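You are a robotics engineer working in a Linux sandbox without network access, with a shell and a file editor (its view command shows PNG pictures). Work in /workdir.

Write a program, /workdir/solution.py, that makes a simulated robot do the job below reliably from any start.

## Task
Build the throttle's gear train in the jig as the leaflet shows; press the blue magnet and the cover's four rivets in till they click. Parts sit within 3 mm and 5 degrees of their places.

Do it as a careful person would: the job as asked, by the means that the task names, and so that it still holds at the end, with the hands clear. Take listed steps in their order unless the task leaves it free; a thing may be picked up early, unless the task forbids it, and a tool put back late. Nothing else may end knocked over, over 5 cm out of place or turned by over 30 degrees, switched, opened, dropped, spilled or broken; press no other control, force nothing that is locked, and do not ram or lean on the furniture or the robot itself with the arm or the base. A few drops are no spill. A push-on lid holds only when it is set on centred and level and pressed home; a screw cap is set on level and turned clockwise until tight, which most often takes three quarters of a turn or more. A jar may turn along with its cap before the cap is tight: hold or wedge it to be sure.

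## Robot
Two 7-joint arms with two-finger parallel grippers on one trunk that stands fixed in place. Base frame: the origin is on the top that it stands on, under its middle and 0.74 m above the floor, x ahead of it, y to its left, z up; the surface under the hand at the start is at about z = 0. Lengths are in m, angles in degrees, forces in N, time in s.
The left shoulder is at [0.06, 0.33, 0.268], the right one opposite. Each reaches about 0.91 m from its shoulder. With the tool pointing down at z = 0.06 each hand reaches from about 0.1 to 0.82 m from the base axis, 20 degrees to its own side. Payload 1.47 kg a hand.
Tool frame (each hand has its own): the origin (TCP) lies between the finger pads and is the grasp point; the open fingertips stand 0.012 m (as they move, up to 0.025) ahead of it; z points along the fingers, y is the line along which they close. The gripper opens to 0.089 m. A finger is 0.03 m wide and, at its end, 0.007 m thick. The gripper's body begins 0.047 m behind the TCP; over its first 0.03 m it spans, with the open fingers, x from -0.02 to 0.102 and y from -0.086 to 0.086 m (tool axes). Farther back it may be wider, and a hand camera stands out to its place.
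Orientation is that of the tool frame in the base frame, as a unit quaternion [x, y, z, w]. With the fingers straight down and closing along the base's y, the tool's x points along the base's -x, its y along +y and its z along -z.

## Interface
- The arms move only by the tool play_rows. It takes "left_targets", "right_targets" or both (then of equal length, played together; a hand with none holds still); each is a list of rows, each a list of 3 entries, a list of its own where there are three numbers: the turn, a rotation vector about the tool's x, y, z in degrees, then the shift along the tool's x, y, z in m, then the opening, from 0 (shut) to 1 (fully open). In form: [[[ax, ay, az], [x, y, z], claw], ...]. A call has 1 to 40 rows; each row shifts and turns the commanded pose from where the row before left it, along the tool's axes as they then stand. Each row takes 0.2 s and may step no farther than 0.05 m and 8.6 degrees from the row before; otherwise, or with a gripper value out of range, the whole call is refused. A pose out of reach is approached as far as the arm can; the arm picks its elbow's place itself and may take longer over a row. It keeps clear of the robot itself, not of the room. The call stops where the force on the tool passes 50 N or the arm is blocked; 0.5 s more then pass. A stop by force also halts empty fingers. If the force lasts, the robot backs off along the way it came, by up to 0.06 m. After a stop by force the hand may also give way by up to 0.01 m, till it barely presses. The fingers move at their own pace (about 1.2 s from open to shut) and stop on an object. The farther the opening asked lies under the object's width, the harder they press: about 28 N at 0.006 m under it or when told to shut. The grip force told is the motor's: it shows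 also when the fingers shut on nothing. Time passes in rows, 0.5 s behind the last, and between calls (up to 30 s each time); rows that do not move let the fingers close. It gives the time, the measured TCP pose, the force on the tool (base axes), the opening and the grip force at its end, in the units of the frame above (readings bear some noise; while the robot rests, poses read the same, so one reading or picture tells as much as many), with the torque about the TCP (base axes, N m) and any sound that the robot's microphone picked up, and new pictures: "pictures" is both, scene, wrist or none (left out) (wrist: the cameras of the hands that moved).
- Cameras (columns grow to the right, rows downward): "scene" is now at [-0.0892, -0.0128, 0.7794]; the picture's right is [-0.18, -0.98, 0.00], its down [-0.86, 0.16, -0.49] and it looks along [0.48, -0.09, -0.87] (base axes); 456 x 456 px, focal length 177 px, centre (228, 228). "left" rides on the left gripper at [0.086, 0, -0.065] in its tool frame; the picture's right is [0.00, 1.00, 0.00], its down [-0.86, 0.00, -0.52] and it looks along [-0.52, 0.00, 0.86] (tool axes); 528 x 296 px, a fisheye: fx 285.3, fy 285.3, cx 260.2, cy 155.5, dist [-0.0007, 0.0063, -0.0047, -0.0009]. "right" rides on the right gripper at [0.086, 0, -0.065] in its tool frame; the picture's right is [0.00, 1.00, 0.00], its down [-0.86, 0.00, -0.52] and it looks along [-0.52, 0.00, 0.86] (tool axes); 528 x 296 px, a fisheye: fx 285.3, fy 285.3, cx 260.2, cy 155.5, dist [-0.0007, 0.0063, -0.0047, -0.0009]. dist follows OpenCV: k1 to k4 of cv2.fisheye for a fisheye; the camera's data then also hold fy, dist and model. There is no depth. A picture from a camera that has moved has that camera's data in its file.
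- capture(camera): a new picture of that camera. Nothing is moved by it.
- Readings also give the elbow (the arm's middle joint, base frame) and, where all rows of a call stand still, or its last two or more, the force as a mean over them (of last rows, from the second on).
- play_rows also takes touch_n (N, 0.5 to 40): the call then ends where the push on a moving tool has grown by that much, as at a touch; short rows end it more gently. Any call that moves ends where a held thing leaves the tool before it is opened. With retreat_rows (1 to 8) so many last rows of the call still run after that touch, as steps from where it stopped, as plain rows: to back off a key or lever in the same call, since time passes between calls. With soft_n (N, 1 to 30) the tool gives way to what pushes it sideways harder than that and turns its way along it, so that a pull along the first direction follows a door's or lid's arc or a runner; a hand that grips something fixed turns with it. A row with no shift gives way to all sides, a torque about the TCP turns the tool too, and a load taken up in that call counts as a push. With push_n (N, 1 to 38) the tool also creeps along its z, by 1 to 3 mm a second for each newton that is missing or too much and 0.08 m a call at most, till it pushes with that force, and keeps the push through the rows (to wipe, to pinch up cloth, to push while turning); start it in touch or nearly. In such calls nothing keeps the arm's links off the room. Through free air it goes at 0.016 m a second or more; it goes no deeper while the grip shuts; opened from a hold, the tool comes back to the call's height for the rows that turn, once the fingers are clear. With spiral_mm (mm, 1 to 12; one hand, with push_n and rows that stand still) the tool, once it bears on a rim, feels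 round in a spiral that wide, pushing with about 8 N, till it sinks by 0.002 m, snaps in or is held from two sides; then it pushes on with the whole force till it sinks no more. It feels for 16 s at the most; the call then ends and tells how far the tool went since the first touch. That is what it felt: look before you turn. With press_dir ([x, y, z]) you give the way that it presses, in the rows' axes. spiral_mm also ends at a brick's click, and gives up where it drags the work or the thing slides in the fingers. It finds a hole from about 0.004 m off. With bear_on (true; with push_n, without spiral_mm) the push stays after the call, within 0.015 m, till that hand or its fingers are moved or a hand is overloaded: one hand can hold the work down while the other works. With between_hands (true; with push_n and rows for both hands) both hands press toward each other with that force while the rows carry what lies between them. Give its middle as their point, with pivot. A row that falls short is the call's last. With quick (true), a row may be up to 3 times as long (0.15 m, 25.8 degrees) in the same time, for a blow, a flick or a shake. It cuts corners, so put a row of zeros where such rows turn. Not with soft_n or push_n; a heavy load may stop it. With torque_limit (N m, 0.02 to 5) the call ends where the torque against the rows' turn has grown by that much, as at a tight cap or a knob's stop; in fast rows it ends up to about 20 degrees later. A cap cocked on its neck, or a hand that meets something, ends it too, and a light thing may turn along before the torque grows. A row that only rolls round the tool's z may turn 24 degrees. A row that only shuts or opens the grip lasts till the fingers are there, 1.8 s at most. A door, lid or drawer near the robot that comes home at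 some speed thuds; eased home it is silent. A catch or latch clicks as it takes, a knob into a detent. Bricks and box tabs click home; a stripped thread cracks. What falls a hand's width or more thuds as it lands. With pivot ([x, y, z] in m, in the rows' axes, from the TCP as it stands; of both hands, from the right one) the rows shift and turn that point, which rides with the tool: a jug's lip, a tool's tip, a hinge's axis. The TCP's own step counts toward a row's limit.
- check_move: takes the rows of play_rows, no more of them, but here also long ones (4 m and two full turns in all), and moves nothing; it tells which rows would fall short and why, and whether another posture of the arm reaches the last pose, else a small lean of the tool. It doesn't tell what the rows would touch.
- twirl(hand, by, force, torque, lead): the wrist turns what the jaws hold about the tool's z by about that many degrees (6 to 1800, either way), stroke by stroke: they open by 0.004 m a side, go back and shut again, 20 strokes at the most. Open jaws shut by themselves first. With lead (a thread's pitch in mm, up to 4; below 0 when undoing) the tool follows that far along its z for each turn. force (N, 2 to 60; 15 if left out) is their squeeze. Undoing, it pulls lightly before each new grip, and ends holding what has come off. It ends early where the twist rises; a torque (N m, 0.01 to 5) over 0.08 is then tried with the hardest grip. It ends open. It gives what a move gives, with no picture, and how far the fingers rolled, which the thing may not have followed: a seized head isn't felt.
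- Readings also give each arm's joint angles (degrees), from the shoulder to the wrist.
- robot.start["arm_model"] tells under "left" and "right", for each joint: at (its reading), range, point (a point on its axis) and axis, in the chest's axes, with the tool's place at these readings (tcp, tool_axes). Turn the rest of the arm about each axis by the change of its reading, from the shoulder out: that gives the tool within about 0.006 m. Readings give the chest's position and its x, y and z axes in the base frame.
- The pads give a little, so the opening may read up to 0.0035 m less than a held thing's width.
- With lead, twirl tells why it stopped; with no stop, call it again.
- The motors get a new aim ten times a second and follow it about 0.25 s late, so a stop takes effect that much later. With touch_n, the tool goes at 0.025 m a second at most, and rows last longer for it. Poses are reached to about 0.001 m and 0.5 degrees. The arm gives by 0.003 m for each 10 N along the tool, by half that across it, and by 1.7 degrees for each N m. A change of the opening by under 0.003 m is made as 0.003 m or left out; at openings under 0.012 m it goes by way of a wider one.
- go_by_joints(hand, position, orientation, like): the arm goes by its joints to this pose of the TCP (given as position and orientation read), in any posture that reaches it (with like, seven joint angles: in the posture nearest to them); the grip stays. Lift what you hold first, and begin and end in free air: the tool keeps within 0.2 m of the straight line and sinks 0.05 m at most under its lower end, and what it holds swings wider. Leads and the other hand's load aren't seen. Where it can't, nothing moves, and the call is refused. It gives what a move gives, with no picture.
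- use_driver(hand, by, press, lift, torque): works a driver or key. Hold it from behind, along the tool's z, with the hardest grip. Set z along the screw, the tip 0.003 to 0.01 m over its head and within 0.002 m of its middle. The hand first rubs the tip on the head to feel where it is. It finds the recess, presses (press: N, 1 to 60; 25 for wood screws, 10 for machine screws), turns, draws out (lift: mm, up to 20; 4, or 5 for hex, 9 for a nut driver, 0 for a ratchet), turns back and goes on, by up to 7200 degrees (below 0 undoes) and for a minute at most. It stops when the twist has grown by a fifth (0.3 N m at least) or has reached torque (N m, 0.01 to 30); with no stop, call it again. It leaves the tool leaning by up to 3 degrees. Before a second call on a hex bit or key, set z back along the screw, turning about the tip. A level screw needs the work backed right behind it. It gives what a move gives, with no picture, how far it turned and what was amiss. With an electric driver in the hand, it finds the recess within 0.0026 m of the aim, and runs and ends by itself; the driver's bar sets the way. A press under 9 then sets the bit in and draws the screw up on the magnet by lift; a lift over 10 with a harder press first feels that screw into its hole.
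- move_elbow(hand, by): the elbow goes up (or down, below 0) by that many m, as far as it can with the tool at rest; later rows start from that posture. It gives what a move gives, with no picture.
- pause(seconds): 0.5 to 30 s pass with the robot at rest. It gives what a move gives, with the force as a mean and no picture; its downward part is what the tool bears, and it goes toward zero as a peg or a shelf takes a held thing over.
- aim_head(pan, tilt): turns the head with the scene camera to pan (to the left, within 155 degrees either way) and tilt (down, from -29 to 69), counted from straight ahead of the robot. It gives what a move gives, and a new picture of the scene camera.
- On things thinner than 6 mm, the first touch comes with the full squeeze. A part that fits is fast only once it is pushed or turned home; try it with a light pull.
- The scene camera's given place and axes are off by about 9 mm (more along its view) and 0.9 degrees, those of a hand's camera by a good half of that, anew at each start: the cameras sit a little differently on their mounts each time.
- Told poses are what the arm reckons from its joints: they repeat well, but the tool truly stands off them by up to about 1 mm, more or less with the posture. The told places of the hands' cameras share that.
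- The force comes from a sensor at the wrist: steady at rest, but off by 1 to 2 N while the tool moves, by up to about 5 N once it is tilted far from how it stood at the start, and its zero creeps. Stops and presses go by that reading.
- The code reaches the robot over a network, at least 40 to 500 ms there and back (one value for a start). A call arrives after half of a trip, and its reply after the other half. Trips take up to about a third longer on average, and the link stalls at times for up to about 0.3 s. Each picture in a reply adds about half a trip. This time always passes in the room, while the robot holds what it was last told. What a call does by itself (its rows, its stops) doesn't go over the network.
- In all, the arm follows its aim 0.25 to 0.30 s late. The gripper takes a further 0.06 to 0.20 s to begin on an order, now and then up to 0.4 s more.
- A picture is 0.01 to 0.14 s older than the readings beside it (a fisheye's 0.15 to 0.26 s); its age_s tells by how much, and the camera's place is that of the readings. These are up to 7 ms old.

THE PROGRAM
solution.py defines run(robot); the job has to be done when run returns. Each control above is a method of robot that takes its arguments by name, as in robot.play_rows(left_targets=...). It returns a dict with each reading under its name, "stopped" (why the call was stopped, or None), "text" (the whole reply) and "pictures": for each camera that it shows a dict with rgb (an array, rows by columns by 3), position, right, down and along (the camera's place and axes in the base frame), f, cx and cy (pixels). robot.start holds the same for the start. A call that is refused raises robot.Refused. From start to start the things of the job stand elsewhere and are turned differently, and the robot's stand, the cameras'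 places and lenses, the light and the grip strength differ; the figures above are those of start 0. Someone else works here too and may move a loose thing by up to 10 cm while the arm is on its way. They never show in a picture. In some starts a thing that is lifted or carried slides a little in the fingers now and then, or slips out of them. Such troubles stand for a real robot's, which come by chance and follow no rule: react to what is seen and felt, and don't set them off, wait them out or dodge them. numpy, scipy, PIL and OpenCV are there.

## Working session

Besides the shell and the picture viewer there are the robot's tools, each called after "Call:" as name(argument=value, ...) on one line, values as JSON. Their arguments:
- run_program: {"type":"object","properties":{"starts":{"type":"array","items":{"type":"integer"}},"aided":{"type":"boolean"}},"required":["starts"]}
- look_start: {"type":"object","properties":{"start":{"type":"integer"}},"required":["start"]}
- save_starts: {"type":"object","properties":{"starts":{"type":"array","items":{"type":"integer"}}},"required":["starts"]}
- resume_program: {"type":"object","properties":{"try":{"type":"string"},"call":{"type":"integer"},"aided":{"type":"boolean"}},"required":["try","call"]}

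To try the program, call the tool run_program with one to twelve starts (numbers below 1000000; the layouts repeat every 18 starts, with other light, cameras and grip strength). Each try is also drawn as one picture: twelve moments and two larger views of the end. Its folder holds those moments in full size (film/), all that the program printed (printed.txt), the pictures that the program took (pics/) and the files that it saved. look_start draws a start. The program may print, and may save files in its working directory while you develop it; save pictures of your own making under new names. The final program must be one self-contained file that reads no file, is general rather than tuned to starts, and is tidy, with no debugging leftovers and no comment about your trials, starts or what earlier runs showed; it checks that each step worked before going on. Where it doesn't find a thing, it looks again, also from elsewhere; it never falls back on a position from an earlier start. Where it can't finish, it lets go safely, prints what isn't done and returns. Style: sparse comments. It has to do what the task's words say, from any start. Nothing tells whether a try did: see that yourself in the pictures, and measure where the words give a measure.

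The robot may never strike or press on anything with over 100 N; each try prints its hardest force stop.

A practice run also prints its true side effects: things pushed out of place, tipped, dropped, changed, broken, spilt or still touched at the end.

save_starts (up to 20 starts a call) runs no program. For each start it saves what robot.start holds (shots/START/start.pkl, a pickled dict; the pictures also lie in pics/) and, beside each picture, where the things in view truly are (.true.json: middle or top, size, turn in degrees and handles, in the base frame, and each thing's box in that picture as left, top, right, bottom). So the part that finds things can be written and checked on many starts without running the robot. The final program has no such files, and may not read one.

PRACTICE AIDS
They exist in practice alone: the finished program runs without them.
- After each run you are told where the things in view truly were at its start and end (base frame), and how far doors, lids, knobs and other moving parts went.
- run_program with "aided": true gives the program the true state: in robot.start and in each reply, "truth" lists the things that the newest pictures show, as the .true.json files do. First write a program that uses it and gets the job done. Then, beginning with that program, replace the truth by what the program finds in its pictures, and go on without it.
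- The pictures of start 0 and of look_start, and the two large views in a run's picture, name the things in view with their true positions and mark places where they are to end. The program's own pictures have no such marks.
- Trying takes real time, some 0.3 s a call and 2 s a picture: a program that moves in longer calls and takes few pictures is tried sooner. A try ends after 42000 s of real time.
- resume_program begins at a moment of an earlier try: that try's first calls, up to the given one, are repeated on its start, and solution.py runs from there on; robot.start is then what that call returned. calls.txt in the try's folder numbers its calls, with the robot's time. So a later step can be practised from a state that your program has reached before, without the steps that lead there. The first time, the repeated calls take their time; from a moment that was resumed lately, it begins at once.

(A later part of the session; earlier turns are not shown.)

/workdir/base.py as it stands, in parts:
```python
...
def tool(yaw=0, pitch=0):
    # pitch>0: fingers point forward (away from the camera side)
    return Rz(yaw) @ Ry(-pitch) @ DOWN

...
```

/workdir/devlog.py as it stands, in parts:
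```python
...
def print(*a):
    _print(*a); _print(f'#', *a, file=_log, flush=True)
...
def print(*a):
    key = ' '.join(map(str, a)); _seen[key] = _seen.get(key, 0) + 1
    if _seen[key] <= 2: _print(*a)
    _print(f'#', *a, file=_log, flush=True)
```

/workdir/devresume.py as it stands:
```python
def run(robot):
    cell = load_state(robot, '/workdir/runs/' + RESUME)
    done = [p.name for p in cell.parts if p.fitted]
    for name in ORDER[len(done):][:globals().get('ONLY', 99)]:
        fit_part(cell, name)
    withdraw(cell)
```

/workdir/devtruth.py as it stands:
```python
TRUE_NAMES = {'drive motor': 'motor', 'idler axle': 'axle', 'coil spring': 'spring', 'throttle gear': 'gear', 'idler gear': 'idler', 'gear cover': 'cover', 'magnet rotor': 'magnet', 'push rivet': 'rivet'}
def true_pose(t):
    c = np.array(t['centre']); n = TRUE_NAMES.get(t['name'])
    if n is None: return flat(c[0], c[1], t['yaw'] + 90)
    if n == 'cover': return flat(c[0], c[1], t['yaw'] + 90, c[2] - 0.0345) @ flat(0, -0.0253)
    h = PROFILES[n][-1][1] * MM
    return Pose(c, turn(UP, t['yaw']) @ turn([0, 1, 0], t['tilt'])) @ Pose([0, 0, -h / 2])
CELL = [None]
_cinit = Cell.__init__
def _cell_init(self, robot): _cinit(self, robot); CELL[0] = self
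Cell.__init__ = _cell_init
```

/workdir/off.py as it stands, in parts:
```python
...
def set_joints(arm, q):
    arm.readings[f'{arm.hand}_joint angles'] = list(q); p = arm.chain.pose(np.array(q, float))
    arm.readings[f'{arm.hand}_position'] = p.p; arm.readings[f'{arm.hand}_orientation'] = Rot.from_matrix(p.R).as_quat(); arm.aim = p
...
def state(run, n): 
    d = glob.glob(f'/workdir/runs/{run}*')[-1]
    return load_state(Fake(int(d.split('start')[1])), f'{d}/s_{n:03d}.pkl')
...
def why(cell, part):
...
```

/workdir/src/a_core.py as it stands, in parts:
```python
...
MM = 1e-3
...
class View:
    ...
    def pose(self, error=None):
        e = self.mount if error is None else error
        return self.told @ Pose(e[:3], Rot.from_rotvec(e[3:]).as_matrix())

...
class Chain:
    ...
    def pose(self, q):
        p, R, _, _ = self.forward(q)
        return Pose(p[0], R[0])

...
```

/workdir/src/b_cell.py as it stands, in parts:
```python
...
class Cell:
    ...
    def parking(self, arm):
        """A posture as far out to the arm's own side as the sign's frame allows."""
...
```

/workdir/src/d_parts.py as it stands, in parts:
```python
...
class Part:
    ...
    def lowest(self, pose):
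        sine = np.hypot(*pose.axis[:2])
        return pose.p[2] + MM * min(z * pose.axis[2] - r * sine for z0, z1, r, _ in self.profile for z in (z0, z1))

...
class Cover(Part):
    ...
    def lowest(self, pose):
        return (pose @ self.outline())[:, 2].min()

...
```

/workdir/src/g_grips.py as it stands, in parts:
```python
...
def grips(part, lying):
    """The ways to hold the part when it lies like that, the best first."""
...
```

```bash
cd /workdir && python3 sm.py 032 | cut -c1-190 | head -190
```

```text
== 032_start28
23 # level left -0.4 True
47 # level right -1.0 True
79 # DROP motor [111. 222. 126.]
79 # motor: the motor is not between the fingers
124 # gripped v_124_see_gripped axle 0.81 0.12 [ 2.9 -0.  -0. ] TRUE [ 2.  -0.8 -0. ] tilt 0/0
128 128 t223.1 c35 r236 r grip<carry<insert<fit_part 1  p [291.2 ...  g 0.0  heard: thud
129 # DROP axle [ 47. 148. 145.]
129 # axle: the axle is not between the fingers
134 # racked 0.43 -1.33 err [-121.5  119.3   26. ] tilt 0/90 yaw 0/-129.0
140 # roll axle right [18. 22.  0.] [ 0.  0. -1.]
151 # roll axle left [18. 22.  0.] [ 0.  0. -1.]
     (x3)
187 # roll axle left [-18. -22.   0.] [ 0.  0. -1.]
198 # roll axle left [17. 22.  0.] [ 0.  0. -1.]
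209 # roll axle left [18. 22.  0.] [ 0.  0. -1.]
230 # axle: the axle is not between the fingers
236 # racked 0.5 -1.52 err [-170.3   60.1   26. ] tilt 0/90 yaw 0/-130.0
238 # the magnet is no longer where it was
250 # roll axle left [-18. -22.   0.] [ 0.  0. -1.]
263 # roll axle left [-18. -21.   0.] [ 0.  0. -1.]
274 # roll axle left [18. 21.  0.] [ 0.  0. -1.]
285 # roll axle left [-18. -21.   0.] [ 0.  0. -1.]
296 # roll axle left [18. 21.  0.] [ 0.  0. -1.]
303 # Stopped, as the axle could not be fitted. Not fitted: axle, spring, gear, magnet, idler, cover, rivet, rivet, rivet, rivet.
   end 307
== 032_start30
21 # level left -0.6 True
45 # level right -0.6 True
105 105 t201.5 c28 r197 r grip<carry<insert<fit_part 1  p [271.6 ...  g 0.1  heard: thud
106 # DROP axle [ 11. 248. 144.]
106 # axle: the axle is not between the fingers
109 # racked 0.62 -1.85 err [  6.2 140.9  26. ] tilt 0/90 yaw 0/41.0
116 # roll axle left [-21. -18.   0.] [ 0.  0. -1.]
130 # roll axle left [-21. -19.   0.] [ 0.  0. -1.]
141 # roll axle left [-21. -18.   0.] [ 0.  0. -1.]
     (x2)
163 # roll axle left [21. 18.  0.] [ 0.  0. -1.]
174 # roll axle left [-21. -18.   0.] [ 0.  0. -1.]
185 # roll axle left [21. 18.  0.] [ 0.  0. -1.]
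196 # roll axle left [-21. -18.   0.] [ 0.  0. -1.]
207 # roll axle left [21. 18.  0.] [ 0.  0. -1.]
218 # roll axle left [-21. -18.   0.] [ 0.  0. -1.]
229 # roll axle left [21. 18.  0.] [ 0.  0. -1.]
240 # roll axle left [-21. -18.   0.] [ 0.  0. -1.]
251 # roll axle left [21. 18.  0.] [ 0.  0. -1.]
258 # Stopped, as the axle could not be fitted. Not fitted: axle, spring, gear, magnet, idler, cover, rivet, rivet, rivet, rivet.
   end 260
== 032_start31
21 # level left -0.8 True
44 # level right -1.6 True
74 74 t159.8 c27 r166 l grip<carry<insert<fit_part 1  p [468.2, ...  g 0.0  heard: thud
75 # DROP motor [107. 278. 152.]
75 # motor: the motor is not between the fingers
82 # relay motor left (29, 3) 4.5 48 [0.48 0.18 0.  ] 0
86 # hover motor 0.85 0.83 [0.22 1.01 0.  ] err [-0.2  2.7 -0.5] tilt 90/90 yaw 88/0.0 True
90 # gripped v_090_see_gripped motor 0.8 0.8 [0. 0. 0.] TRUE [ 2.3 -0.3  1.5] tilt 90/90
91 # motor: the motor is not between the fingers
99 # relay motor left (29, 2) 4.8 48 [0.48 0.18 0.  ] 0
132 # motor: the arm did not get there
143 # relay motor left (29, 4) 9.4 48 [0.48 0.18 0.  ] 0
156 # held v_156_lay motor 0.4 0.95 [-0.1  0.  -0.1] 0.11 TRUE [-0.2 -0.2  2.3] tilt 3/0
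207 # DROP axle [  1.  38. 164.]
207 # axle: the axle is not between the fingers
214 # axle: the axle is not in its place
216 # racked 0.69 -1.77 err [ 43.4 330.5 -52. ] tilt 0/90 yaw 0/-120.0
223 # inspect axle 0.0 err [-57.4  31.6 -78. ] tilt 90/90 yaw -14/-120.0
226 # racked 0.52 -1.75 err [ 44.4 331.3 -52. ] tilt 0/90 yaw 0/-120.0
232 # inspect axle 0.0 err [-132.8   52.4  -78. ] tilt 90/90 yaw 29/-120.0
234 # racked 0.59 -1.75 err [ 43.4 329.3 -52. ] tilt 0/90 yaw 0/-120.0
240 # inspect axle 0.82 err [-264.5   -3.6  -18.2] tilt 13/90 yaw -135/-120.0
244 # inspect axle 0.79 err [-263.9    0.6   70.5] tilt 10/90 yaw 174/-120.0
244 # axle: the axle could not be measured
249 # inspect axle 0.59 err [-328.3   35.7  -78. ] tilt 90/90 yaw 152/-120.0
251 # looking: no free way for the arm
257 # inspect axle 0.0 err [-338.8   23.9  -78. ] tilt 90/90 yaw -24/-120.0
262 # racked 0.73 -1.78 err [ 43.2 328.8 -52. ] tilt 0/90 yaw 0/-120.0
275 # inspect axle 0.35 err [-65.4 234.9 -78. ] tilt 90/90 yaw 15/-120.0
277 # racked 0.72 -1.97 err [ 43.2 329.3 -52. ] tilt 0/90 yaw 0/-120.0
283 # inspect axle 0.0 err [-62.8 313.2 -78. ] tilt 90/90 yaw 48/-120.0
283 # axle: the axle could not be measured
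286 # racked 0.53 -1.7 err [ 42.9 330.  -52. ] tilt 0/90 yaw 0/-120.0
338 # inspect axle 0.15 at [317.5 266.3   3. ] tilt 90
340 # racked 0.64 -1.92 at [399.4 346.5  29. ] tilt 0
364 # inspect axle 0.0 err [  83.  -342.4  -78. ] tilt 90/90 yaw 138/-120.0
367 # racked 0.73 -1.87 err [ 43.2 329.  -52. ] tilt 0/90 yaw 0/-120.0
375 # inspect axle 0.66 at [ 321.6 -238.    91.8] tilt 23
380 # inspect axle 0.54 at [ 300.3 -205.5    3. ] tilt 90
380 # axle: the axle could not be measured
383 # racked 0.69 -1.91 at [399.9 347.   29. ] tilt 0
391 # inspect axle 0.57 at [133.5 248.3   3. ] tilt 90
395 # inspect axle 0.53 at [356.  272.8   3. ] tilt 90
397 # racked 0.55 -1.88 at [399.4 346.8  29. ] tilt 0
445 # OTHER POSTURE [ 46.   7.   0. 106.  34.  62. -89.] [ 38.   7.   9. 106.  33.  62. -88.]
460 # axle: the axle is nowhere to be seen
463 # racked 0.76 -2.01 err [ 43.4 329.5 -52. ] tilt 0/90 yaw 0/-120.0
481 # inspect axle 0.5 at [-78.8 103.5   3. ] tilt 90
487 # racked 0.61 -1.87 err [ 43.4 328.8 -52. ] tilt 0/90 yaw 0/-120.0
553 # axle: the axle is nowhere to be seen
556 # racked 0.75 -1.95 err [ 43.2 329.3 -52. ] tilt 0/90 yaw 0/-120.0
622 # axle: the axle is nowhere to be seen
625 # racked 0.79 -1.93 err [ 42.9 329.8 -52. ] tilt 0/90 yaw 0/-120.0
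693 # axle: the axle is nowhere to be seen
696 # racked 0.74 -1.96 err [ 43.2 329.3 -52. ] tilt 0/90 yaw 0/-120.0
764 # axle: the axle is nowhere to be seen
767 # racked 0.63 -1.93 err [ 43.2 330.  -52. ] tilt 0/90 yaw 0/-120.0
835 # axle: the axle is nowhere to be seen
838 # racked 0.81 -1.93 err [ 43.4 329.5 -52. ] tilt 0/90 yaw 0/-120.0
906 # axle: the axle is nowhere to be seen
909 # racked 0.68 -1.87 err [ 43.4 329.5 -52. ] tilt 0/90 yaw 0/-120.0
977 # axle: the axle is nowhere to be seen
980 # racked 0.65 -1.98 err [ 43.4 329.5 -52. ] tilt 0/90 yaw 0/-120.0
1001 # inspect axle 0.0 at [296.5 220.5   3. ] tilt 90
1003 # racked 0.62 -1.9 at [399.2 345.3  29. ] tilt 0
1013 # inspect axle 0.0 at [117.4 439.7   3. ] tilt 90
1015 # racked 0.8 -1.96 err [ 43.2 329.8 -52. ] tilt 0/90 yaw 0/-120.0
1039 # inspect axle 0.67 at [ 227.3 -318.5    3. ] tilt 90
1043 # inspect axle 0.17 at [ 262.4 -254.3    3. ] tilt 90
1043 # axle: the axle could not be measured
1043 # Stopped, as the axle could not be fitted. Not fitted: axle, spring, gear, magnet, idler, cover, rivet, rivet, rivet, rivet.
   end 1045
== 032_start32
21 # level left 0.0 True
43 # level right -0.5 True
97 97 t186.7 c30 r193 r grip<carry<insert<fit_part 1  p [413.6, ...  g 0.0  heard: thud
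98 # DROP axle [ 54. 215. 161.]
98 # axle: the axle is not between the fingers
101 # racked 0.68 -1.89 err [-15.1 131.7   6. ] tilt 0/0 yaw 0/-72.0
107 # inspect axle 0.71 err [ 2.4 -0.3 -0.4] tilt 8/0 yaw -9/-72.0
110 # hover axle 0.75 1.0 [0.38 0.09 0.  ] err [ 2.7 -0.2 -0.4] tilt 8/0 yaw 179/-72.0 True
115 # gripped v_115_see_gripped axle 0.01 0.23 [-1.2 -0.   0.2] TRUE [ 2.3  0.6 -0.7] tilt 0/8
119 # held v_119_insert axle 0.13 0.02 [ 0.9 -0.   6.5] 0.63 TRUE [ 2.2  0.1 -1.4] tilt 8/0
139 # inspect spring 0.92 err [ 0.6 -0.9  3.3] tilt 2/0 yaw -0/121.0
144 # hover spring 0.89 1.0 [-0.27  2.47  0.  ] err [0.4 1.5 3.3] tilt 2/0 yaw -124/121.0 True
148 # gripped v_148_see_gripped spring 0.88 0.83 [ 0.7 -0.   0. ] TRUE [-2.2  0.1  3.2] tilt 0/2
153 # DROP spring [ -1.   1. 174.]
153 # spring: the spring is not between the fingers
213 # DROP magnet [-55. -15. 155.]
213 # magnet: the magnet is not between the fingers
220 # relay magnet right (20, 8) 8.8 48 [0.29 0.12 0.01] 90
283 # DROP idler [-120.  360.  113.]
283 # idler: the idler is not between the fingers
329 # DROP cover [  71. -208.  147.]
329 # cover: the cover is not between the fingers
366 # relay rivet left (28, 6) 16.0 48 [0.23 0.12 0.01] 90
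380 380 t724.0 c94 r732 l grip<carry<lay<lay_anew 1  p [392.6, - ...  g 0.1  heard: thud
381 # DROP rivet [ 33. -51. 217.]
381 # rivet: the rivet is not between the fingers
388 # relay rivet right (14, 6) 6.5 48 [0.23 0.12 0.01] 90
455 455 t874.3 c116 r892 l grip<carry<insert<fit_part 1  p [448. ...  g 0.1  heard: thud
456 # DROP rivet [  89. -137.  228.]
456 # rivet: the rivet is not between the fingers
464 # relay rivet left (6, 10) 27.9 48 [0.23 0.12 0.01] 90
476 # OTHER POSTURE [159. -57. -37. 152. -66. 132. 123.] [151. -52. -33. 153. -64. 125. 120.]
534 # relay rivet right (14, 4) 7.4 48 [0.23 0.12 0.01] 90
547 # DROP rivet [-50. 228. 105.]
547 # rivet: the rivet is not between the fingers
606 606 t1169.0 c172 r1232 r grip<carry<insert<fit_part 1  p [29 ...  g 0.1  heard: thud
607 # DROP rivet [-60.  68. 222.]
607 # rivet: the rivet is not between the fingers
614 # rivet: the rivet is not in its place
620 # inspect rivet 0.8 err [184.7 -94.5 -45. ] tilt 90/0 yaw 8/75.0
620 # rivet: no grip was found for the rivet
625 # inspect rivet 0.79 err [184.6 -98.8 -45. ] tilt 90/0 yaw -14/75.0
625 # rivet: no grip was found for the rivet
630 # inspect rivet 0.82 err [185.2 -94.7 -45. ] tilt 90/0 yaw 8/75.0
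630 # rivet: no grip was found for the rivet
635 # inspect rivet 0.73 err [193.5 -34.9 -30.2] tilt 132/0 yaw -42/75.0
639 # inspect rivet 0.0 err [184.5  27.1 -37.1] tilt 90/0 yaw 0/-44.0
649 # relay rivet left (26, 6) 15.0 48 [0.47 0.02 0.01] 90
704 # The gear train is built; the magnet and all four rivets clicked.
   end 706
== 032_start33
23 # level left -0.6 True
45 # level right -0.9 True
114 # DROP axle [  1.  35. 185.]
114 # axle: the axle is not between the fingers
121 # axle: the axle is not in its place
123 # racked 0.66 -1.96 at [400.1 446.2  29. ] tilt 0
129 # inspect axle 0.57 err [-113.3  -18.4   -0. ] tilt 7/90 yaw -53/-85.0
133 # inspect axle 0.48 err [-131.3  -19.9  -78. ] tilt 90/90 yaw -125/-85.0
136 # racked 0.61 -1.8 at [398.9 446.   29. ] tilt 0
142 # inspect axle 0.01 at [123.2 164.7   3. ] tilt 90
145 # racked 0.56 -1.79 at [398.9 446.2  29. ] tilt 0
151 # inspect axle 0.0 at [ 59.7 202.    3. ] tilt 90
151 # axle: the axle could not be measured
153 # racked 0.58 -1.87 at [399.1 446.5  29. ] tilt 0
170 # inspect axle 0.56 at [513.  216.5   3. ] tilt 90
175 # inspect axle 0.49 err [152.1  63.2 -78. ] tilt 90/90 yaw 16/-85.0
177 # racked 0.7 -1.63 at [400.9 444.5  29. ] tilt 0
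```

```bash
cd /workdir && python3 sm.py 032_start35 | cut -c1-150 | grep -v racked | head -30; grep -h "inspect axle" runs/032_start30/log.txt | head -3; grep STATE runs/032_start30/log.txt | head -6; cat > t36.py <<'EOF'
from off import *
import time
cell=state('032_start30',int(sys.argv[1]))
for arm in cell.arms.values(): set_joints(arm, cell.parking(arm))
part=cell.part('axle'); print(part.pose.p, part.pose.axis, part.lowest(part.pose))
for g in grips(part,part.pose): print(g.name, round(g.cost,1), np.round(g.tool.p/MM,1), np.round(g.tool.axis,2))
why(cell,part)
EOF
```

```text
== 032_start35
22 # level left -0.7 True
44 # level right -1.7 True
68 # relay motor left (29, 2) 3.3 48 [0.39 0.03 0.  ] 0
80 # DROP motor [-102.   25.  150.]
80 # motor: the motor is not between the fingers
87 # relay motor left (29, 3) 9.1 48 [0.39 0.03 0.  ] 0
150 # DROP axle [ 17.  55. 167.]
150 # axle: the axle is not between the fingers
196 # looking: a move was refused: it found no way there; nothing moved
224 # axle: the axle is nowhere to be seen
270 # looking: a move was refused: it found no way there; nothing moved
298 # axle: the axle is nowhere to be seen
344 # looking: a move was refused: it found no way there; nothing moved
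372 # axle: the axle is nowhere to be seen
418 # looking: a move was refused: it found no way there; nothing moved
446 # axle: the axle is nowhere to be seen
492 # looking: a move was refused: it found no way there; nothing moved
520 # axle: the axle is nowhere to be seen
566 # looking: a move was refused: it found no way there; nothing moved
594 # axle: the axle is nowhere to be seen
640 # looking: a move was refused: it found no way there; nothing moved
668 # axle: the axle is nowhere to be seen
714 # looking: a move was refused: it found no way there; nothing moved
742 # axle: the axle is nowhere to be seen
772 # looking: a move was refused: it found no way there; nothing moved
779 # inspect axle 0.48 err [-268.  -467.8  -98. ] tilt 90/0 yaw 31/171.0
785 # looking: a move was refused: it found no way there; nothing moved
820 # inspect axle 0.0 at [598.  767.3  23. ] tilt 0
834 # inspect axle 0.16 at [289.4 602.8   3. ] tilt 90
# inspect axle 0.91 err [-0.  -0.1  0. ] tilt 90/90 yaw 131/41.0
# inspect axle 0.96 err [1.5 0.7 0. ] tilt 90/90 yaw 131/-139.0
# inspect axle 0.96 err [1.6 0.5 0. ] tilt 90/90 yaw -49/-139.0
# STATE 59 motor
# STATE 91 axle
# STATE 107 axle
# STATE 126 axle
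# STATE 137 axle
# STATE 148 axle
```

```bash
cd /workdir && python3 t36.py 126
```

```text
[0.3  0.13 0.  ] [-0.66  0.75  0.  ] 6.071532165918825e-18
(6, 6) 4.4 [23.3  0.  39.5] [-1.  0. -0.]
(6, 6) 4.4 [-23.3   0.   39.5] [ 1.  0. -0.]
(6, 5) 6.7 [25.8  0.  38. ] [-0.97  0.   -0.26]
(6, 5) 6.7 [-25.8   0.   38. ] [ 0.97  0.   -0.26]
(6, 7) 7.7 [25.8  0.  49.5] [-0.97  0.    0.26]
(6, 7) 7.7 [-25.8   0.   49.5] [0.97 0.   0.26]
   (6, 6) 4.4 180 [ 1 13 20 20] l:1.7/50 r:0.0/50 | 190 [-1 11 20 20] l:0.7/50 r:0.0/50 | 170 [-1 11 20 20] l:1.4/50 r:0.1/50
   (6, 6) 4.4 0 [ 1 13 20 20] l:0.2/50 r:0.0/50 | -10 [-1 11 20 20] l:0.2/50 r:0.1/50 | 10 [-1 11 20 20] l:0.0/50 r:0.0/50
   (6, 5) 6.7 180 [ 1 13 20 20] l:- r:0.0/16 | 190 [-1 11 20 20] l:1.7/50 r:0.0/31 | 170 [-1 11 20 20] l:2.1/50 r:0.0/11
   (6, 5) 6.7 0 [ 1 13 20 20] l:- r:0.2/16 | -10 [-1 11 20 20] l:2.1/50 r:0.4/11 | 10 [-1 11 20 20] l:1.7/50 r:0.0/31
   (6, 7) 7.7 180 [ 1 13 20 20] l:- r:0.0/50 | 190 [-1 11 20 20] l:1.4/50 r:0.0/50 | 170 [-1 11 20 20] l:2.4/50 r:0.7/50
   (6, 7) 7.7 0 [ 1 13 20 20] l:0.0/50 r:0.0/50 | -10 [-1 11 20 20] l:0.0/50 r:0.7/50 | 10 [-1 11 20 20] l:0.0/50 r:0.0/50
```

```bash
cd /workdir && sed -n '/^8[5-9] /,/^92 /p' runs/032_start31/log.txt | cut -c1-250; echo ...; sed -n '/^99 /,/^135 /p' runs/032_start31/log.txt | cut -c1-250 | grep -v "look<look\|settle<"
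```

```text
85 t189.9 c37 r198 l swing_to<follow<travel<take   p [542.6, 353.3, 75.5] F [0.1, -0.4, -0.6] w 41.5 g 0.1 J[ -60   37   45  114   21   57 -123] 
86 t189.9 c37 r199 l look<look<take<lay_anew   p [542.6, 353.3, 75.5] F [0.1, -0.4, -0.6] w 41.5 g None  taken
# hover motor 0.85 0.83 [0.22 1.01 0.  ] err [-0.2  2.7 -0.5] tilt 90/90 yaw 88/0.0 True
87 t191.7 c37 r200 l line<settle<take<lay_anew 1  p [542.9, 354.7, 65.5] F [0.4, -0.5, -0.3] w 41.5 g 0.0  
88 t194.5 c37 r202 l line<take<lay_anew<fetch 9 {'touch_n': 6} p [542.6, 354.4, 31.2] F [0.7, -0.4, -0.3] w 41.5 g 0.0  
89 t196.2 c37 r204 l grip<take<lay_anew<fetch 1  p [542.7, 354.4, 31.1] F [0.7, -0.3, -0.3] w 29.3 g 21.8  
90 t196.2 c37 r205 l look<look<see_gripped<take   p [542.7, 354.4, 31.1] F [0.7, -0.3, -0.3] w 29.3 g None  taken
# gripped v_090_see_gripped motor 0.8 0.8 [0. 0. 0.] TRUE [ 2.3 -0.3  1.5] tilt 90/90
91 t199.5 c37 r208 l line<lift<take<lay_anew 9 {'touch_n': 10} p [542.8, 354.9, 76.3] F [0.7, -0.2, -0.4] w 20.3 g 0.1  stopped in row 9 (left hand): the held thing left the tool; the commanded pose is now the measured one
# motor: the motor is not between the fingers
92 t200.8 c37 r209 l grip<recover<fit_part<run 1  p [542.7, 354.8, 76.1] F [0.8, -0.1, -0.4] w 32.5 g 0.1  
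...
# inspect motor 0.83 err [ 1.3  2.3 -0.5] tilt 90/90 yaw 67/-23.0
# relay motor left (29, 2) 4.8 48 [0.48 0.18 0.  ] 0
100 t223.0 c47 r236 l grip<take<lay_anew<fetch 1  p [469.7, 347.2, 94.1] F [0.3, 0.0, -0.3] w 41.5 g 0.0  
101 t225.8 c48 r239 l swing_to<follow<travel<take   p [488.9, 388.2, 213.1] F [0.4, -0.1, -0.3] w 41.5 g 0.0 J[ -63   36   45   94   20  100 -131] 
102 t227.4 c48 r240 l swing_to<follow<travel<take   p [489.2, 387.5, 72.2] F [0.6, -0.6, -0.9] w 41.5 g 0.1 J[ -62   52   45   97    8   86 -134] 
# hover motor 0.84 1.0 [-0.23 -0.28  0.  ] err [ 1.1  2.  -0.5] tilt 90/90 yaw 67/-23.0 True
105 t231.9 c48 r243 l line<take<lay_anew<fetch 9 {'touch_n': 6} p [488.7, 387.7, 27.6] F [0.7, -0.4, -0.9] w 41.5 g 0.0  
106 t233.7 c48 r245 l grip<take<lay_anew<fetch 1  p [488.8, 387.7, 27.7] F [0.7, -0.4, -0.7] w 29.3 g 21.7  
# gripped v_107_see_gripped motor 0.77 0.95 [-0.3  0.  -0.5] TRUE [1.6 0.2 1.7] tilt 90/90
108 t237.1 c48 r249 l line<lift<take<lay_anew 9 {'touch_n': 10} p [489.0, 387.6, 72.0] F [0.8, -0.3, -2.0] w 29.3 g 22.6  
109 t239.2 c49 r252 l swing_to<follow<travel<carry   p [488.4, 387.2, 212.7] F [1.1, -0.7, -2.1] w 29.3 g 22.6 J[ -63   36   45   94   20  100 -131] 
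110 t243.2 c49 r257 l swing_to<follow<travel<carry   p [483.5, 166.6, 107.1] F [0.1, 0.5, -2.0] w 29.3 g 21.9 J[ 31  22   0 109 -21  72 -33] 
# held v_111_lay motor 0.67 0.94 [ 0.5 -0.   0.9] 0.34 TRUE [ 0.5 -0.   2.1] tilt 1/0
115 t249.9 c49 r264 l line<lay<lay_anew<fetch 9 {'touch_n': 4} p [483.3, 166.9, 63.7] F [-0.1, 0.4, -0.5] w 29.3 g 22.6  stopped in row 9 (left hand): TOUCH
116 t251.2 c49 r265 l grip<let_go<lay<lay_anew 1  p [483.3, 166.9, 63.7] F [0.2, 0.3, -0.5] w 34.5 g 0.1  
117 t253.9 c49 r267 l line<lift<lay<lay_anew 9 {'touch_n': 10} p [483.2, 167.1, 108.7] F [0.1, 0.6, -0.7] w 34.5 g 0.2  
# STATE 117 motor
118 t257.3 c49 r270 l swing_to<follow<travel<look_at   p [479.8, 220.2, 194.2] F [0.6, -0.2, -0.2] w 34.5 g 0.1 J[   5   -4   -4  132   37   59 -110] 
119 t258.6 c49 r271 l swing_to<follow<travel<look_at   p [479.7, 219.5, 103.1] F [0.5, -0.4, -0.4] w 34.5 g 0.0 J[   5    6   -3  136   45   47 -122] 
121 t261.0 c50 r274 l swing_to<follow<travel<look_at   p [479.3, 220.0, 128.5] F [0.3, -0.3, -0.4] w 34.5 g 0.1 J[   5    2   -3  135   43   50 -118] 
122 t263.2 c50 r275 l swing_to<follow<travel<look_at   p [467.4, 172.0, 112.7] F [0.1, 0.1, -0.5] w 34.5 g 0.0 J[  17    1    7  138  -12   36 -117] 
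# inspect motor 0.78 err [-0.   0.5  0. ] tilt 0/0 yaw 1/60.0
# plan left (29, 0) 1.6 [ 0.   0.  65.4] 41 [0. 0. 1.]
124 t266.7 c52 r280 l grip<take<fetch<fit_part 1  p [467.6, 172.2, 112.7] F [0.1, 0.1, -0.6] w 41.5 g 0.0  
125 t268.0 c52 r281 l swing_to<follow<travel<take   p [481.4, 181.5, 110.3] F [0.3, 0.0, -0.4] w 41.5 g 0.0 J[  14    6    5  131   -1   44 -114] 
# hover motor 0.83 1.0 [-0.24 -0.34  0.  ] err [-0.3  0.2  0. ] tilt 0/0 yaw 2/60.0 True
128 t272.4 c52 r284 l line<take<fetch<fit_part 9 {'touch_n': 6} p [480.7, 181.3, 64.8] F [0.4, 0.0, -0.2] w 41.5 g 0.1  
129 t273.9 c52 r285 l grip<take<fetch<fit_part 1  p [480.8, 181.3, 65.0] F [0.5, 0.1, 0.2] w 29.3 g 22.0  
# gripped v_130_see_gripped motor 0.64 0.87 [-0.3 -0.  -0. ] TRUE [0.6 0.2 0. ] tilt 0/0
131 t277.4 c52 r289 l line<lift<take<fetch 9 {'touch_n': 10} p [480.7, 181.0, 110.4] F [0.2, -0.3, -1.5] w 29.3 g 22.5  
132 t279.8 c53 r292 l swing_to<follow<travel<carry   p [375.2, 66.8, 203.2] F [-0.2, -0.1, 0.1] w 20.3 g 0.0 J[ 41 -10   0 132   0  58 -81] stopped (left hand): the held thing left the tool; the commanded pose is now the measured one
# motor: the arm did not get there
133 t281.3 c53 r293 l grip<recover<fit_part<run 1  p [375.7, 68.1, 202.1] F [0.2, -0.1, -0.3] w 32.5 g 0.1  
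# STATE 133 motor
134 t284.2 c53 r296 l swing_to<follow<travel<look_at   p [355.7, 101.1, 279.8] F [0.2, -0.5, -0.2] w 32.5 g 0.2 J[ 33 -41  -1 154  21  41 -41] 
```

```bash
cd /workdir && python3 sm.py 023_start11 | head -12 | cut -c1-170; python3 sm.py 023_start8 | head -8 | cut -c1-170; grep -l "left the tool" runs/*/log.txt; grep -H "left the tool" runs/*/log.txt | cut -c1-140; ls -d runs/02[2-9]* runs/03* | wc -l
```

```text
== 023_start11
55 # held v_055_take motor 0.67 0.88 [-1.4  1.3  0.3] 0.7 TRUE [-2.3 -0.6  0. ] tilt 0/0
57 # held v_057_take motor 0.71 0.88 [-1.9  1.2  0.5] 0.5 TRUE [-2.3 -0.7 -0.1] tilt 0/0
60 # held v_060_insert motor 0.8 0.94 [-3.2  0.4  0.6] 0.0 TRUE [-1.9 -0.6  0.4] tilt 0/0
79 # axle: the axle is not between the fingers
140 # axle: a part is nowhere to be seen
148 # inspect axle 0.87 err [  25.6 -264.2  119.1] tilt 10/0 yaw -130/-85.0
153 # hover axle 0.36 0.2 [-0.7   0.05  0.  ] err [  24.9 -264.1  119.1] tilt 10/0 yaw -130/-85.0
156 # axle: the axle is not between the fingers
185 # looking: a move was refused: it found no way there; nothing moved
207 # inspect axle 0.0 err [   8.4 -285.9  -26. ] tilt 90/0 yaw -120/-85.0
234 # looking: a move was refused: it found no way there; nothing moved
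== 023_start8
25 # survey: no place to look from
49 # motor: the arm did not get there
59 # inspect motor 0.46 err [-13.3   5.8  17. ] tilt 0/90 yaw -26/121.0
65 # inspect motor 0.46 err [-14.6   6.2  17. ] tilt 0/90 yaw 30/121.0
71 # inspect motor 0.46 err [-15.3   5.6  17. ] tilt 0/90 yaw -21/121.0
71 # motor: the motor could not be measured
77 # inspect motor 0.46 err [-14.3   5.1  17. ] tilt 0/90 yaw 37/121.0
runs/023_start11/log.txt
runs/023_start8/log.txt
runs/031_start24/log.txt
runs/032_start31/log.txt
runs/023_start11/log.txt:79 t130.6 c22 r166 l line<take<fetch<fit_part 5  p [301.0, 447.1, 106.5] F [0.1, 0.2, 0.1] w 0.0 g 21.6  stopped in
runs/023_start8/log.txt:49 t88.3 c22 r120 r swing_to<follow<travel<carry   p [250.8, 206.9, 160.5] F [-0.6, 0.0, -0.2] w 20.9 g 0.0 J[ 34  2
runs/031_start24/log.txt:60 t101.2 c23 r106 l line<lift<take<fetch 9 {'touch_n': 10} p [304.2, 412.9, 110.0] F [0.3, -0.1, -0.4] w 20.8 g 0.
runs/032_start31/log.txt:91 t199.5 c37 r208 l line<lift<take<lay_anew 9 {'touch_n': 10} p [542.8, 354.9, 76.3] F [0.7, -0.2, -0.4] w 20.3 g 
runs/032_start31/log.txt:132 t279.8 c53 r292 l swing_to<follow<travel<carry   p [375.2, 66.8, 203.2] F [-0.2, -0.1, 0.1] w 20.3 g 0.0 J[ 41 
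47
```

```bash
cd /workdir && wc -l src/*.py && cat build.sh dev.sh
```

```text
   457 src/a_core.py
   263 src/b_cell.py
   182 src/c_jig.py
   137 src/d_parts.py
   196 src/e_vision.py
   163 src/f_survey.py
   189 src/g_grips.py
   390 src/h_handling.py
   151 src/i_job.py
  2128 total
#!/bin/bash
cd /workdir; (for f in src/*.py; do cat $f; echo; echo; done; [ -n "$1" ] && cat "$@") | python3 -c "import sys;print(sys.stdin.read().rstrip())" > solution.py; python3 -m py_compile solution.py
#!/bin/bash
# dev.sh [run/s_NNN.pkl]: dev build, optionally resuming from a saved state
if [ -n "$1" ]; then echo "RESUME = '$1'" > /tmp/res.py; ./build.sh devlog.py devtruth.py devstate.py /tmp/res.py devresume.py; else ./build.sh devlog.py devtruth.py devstate.py; fi
```

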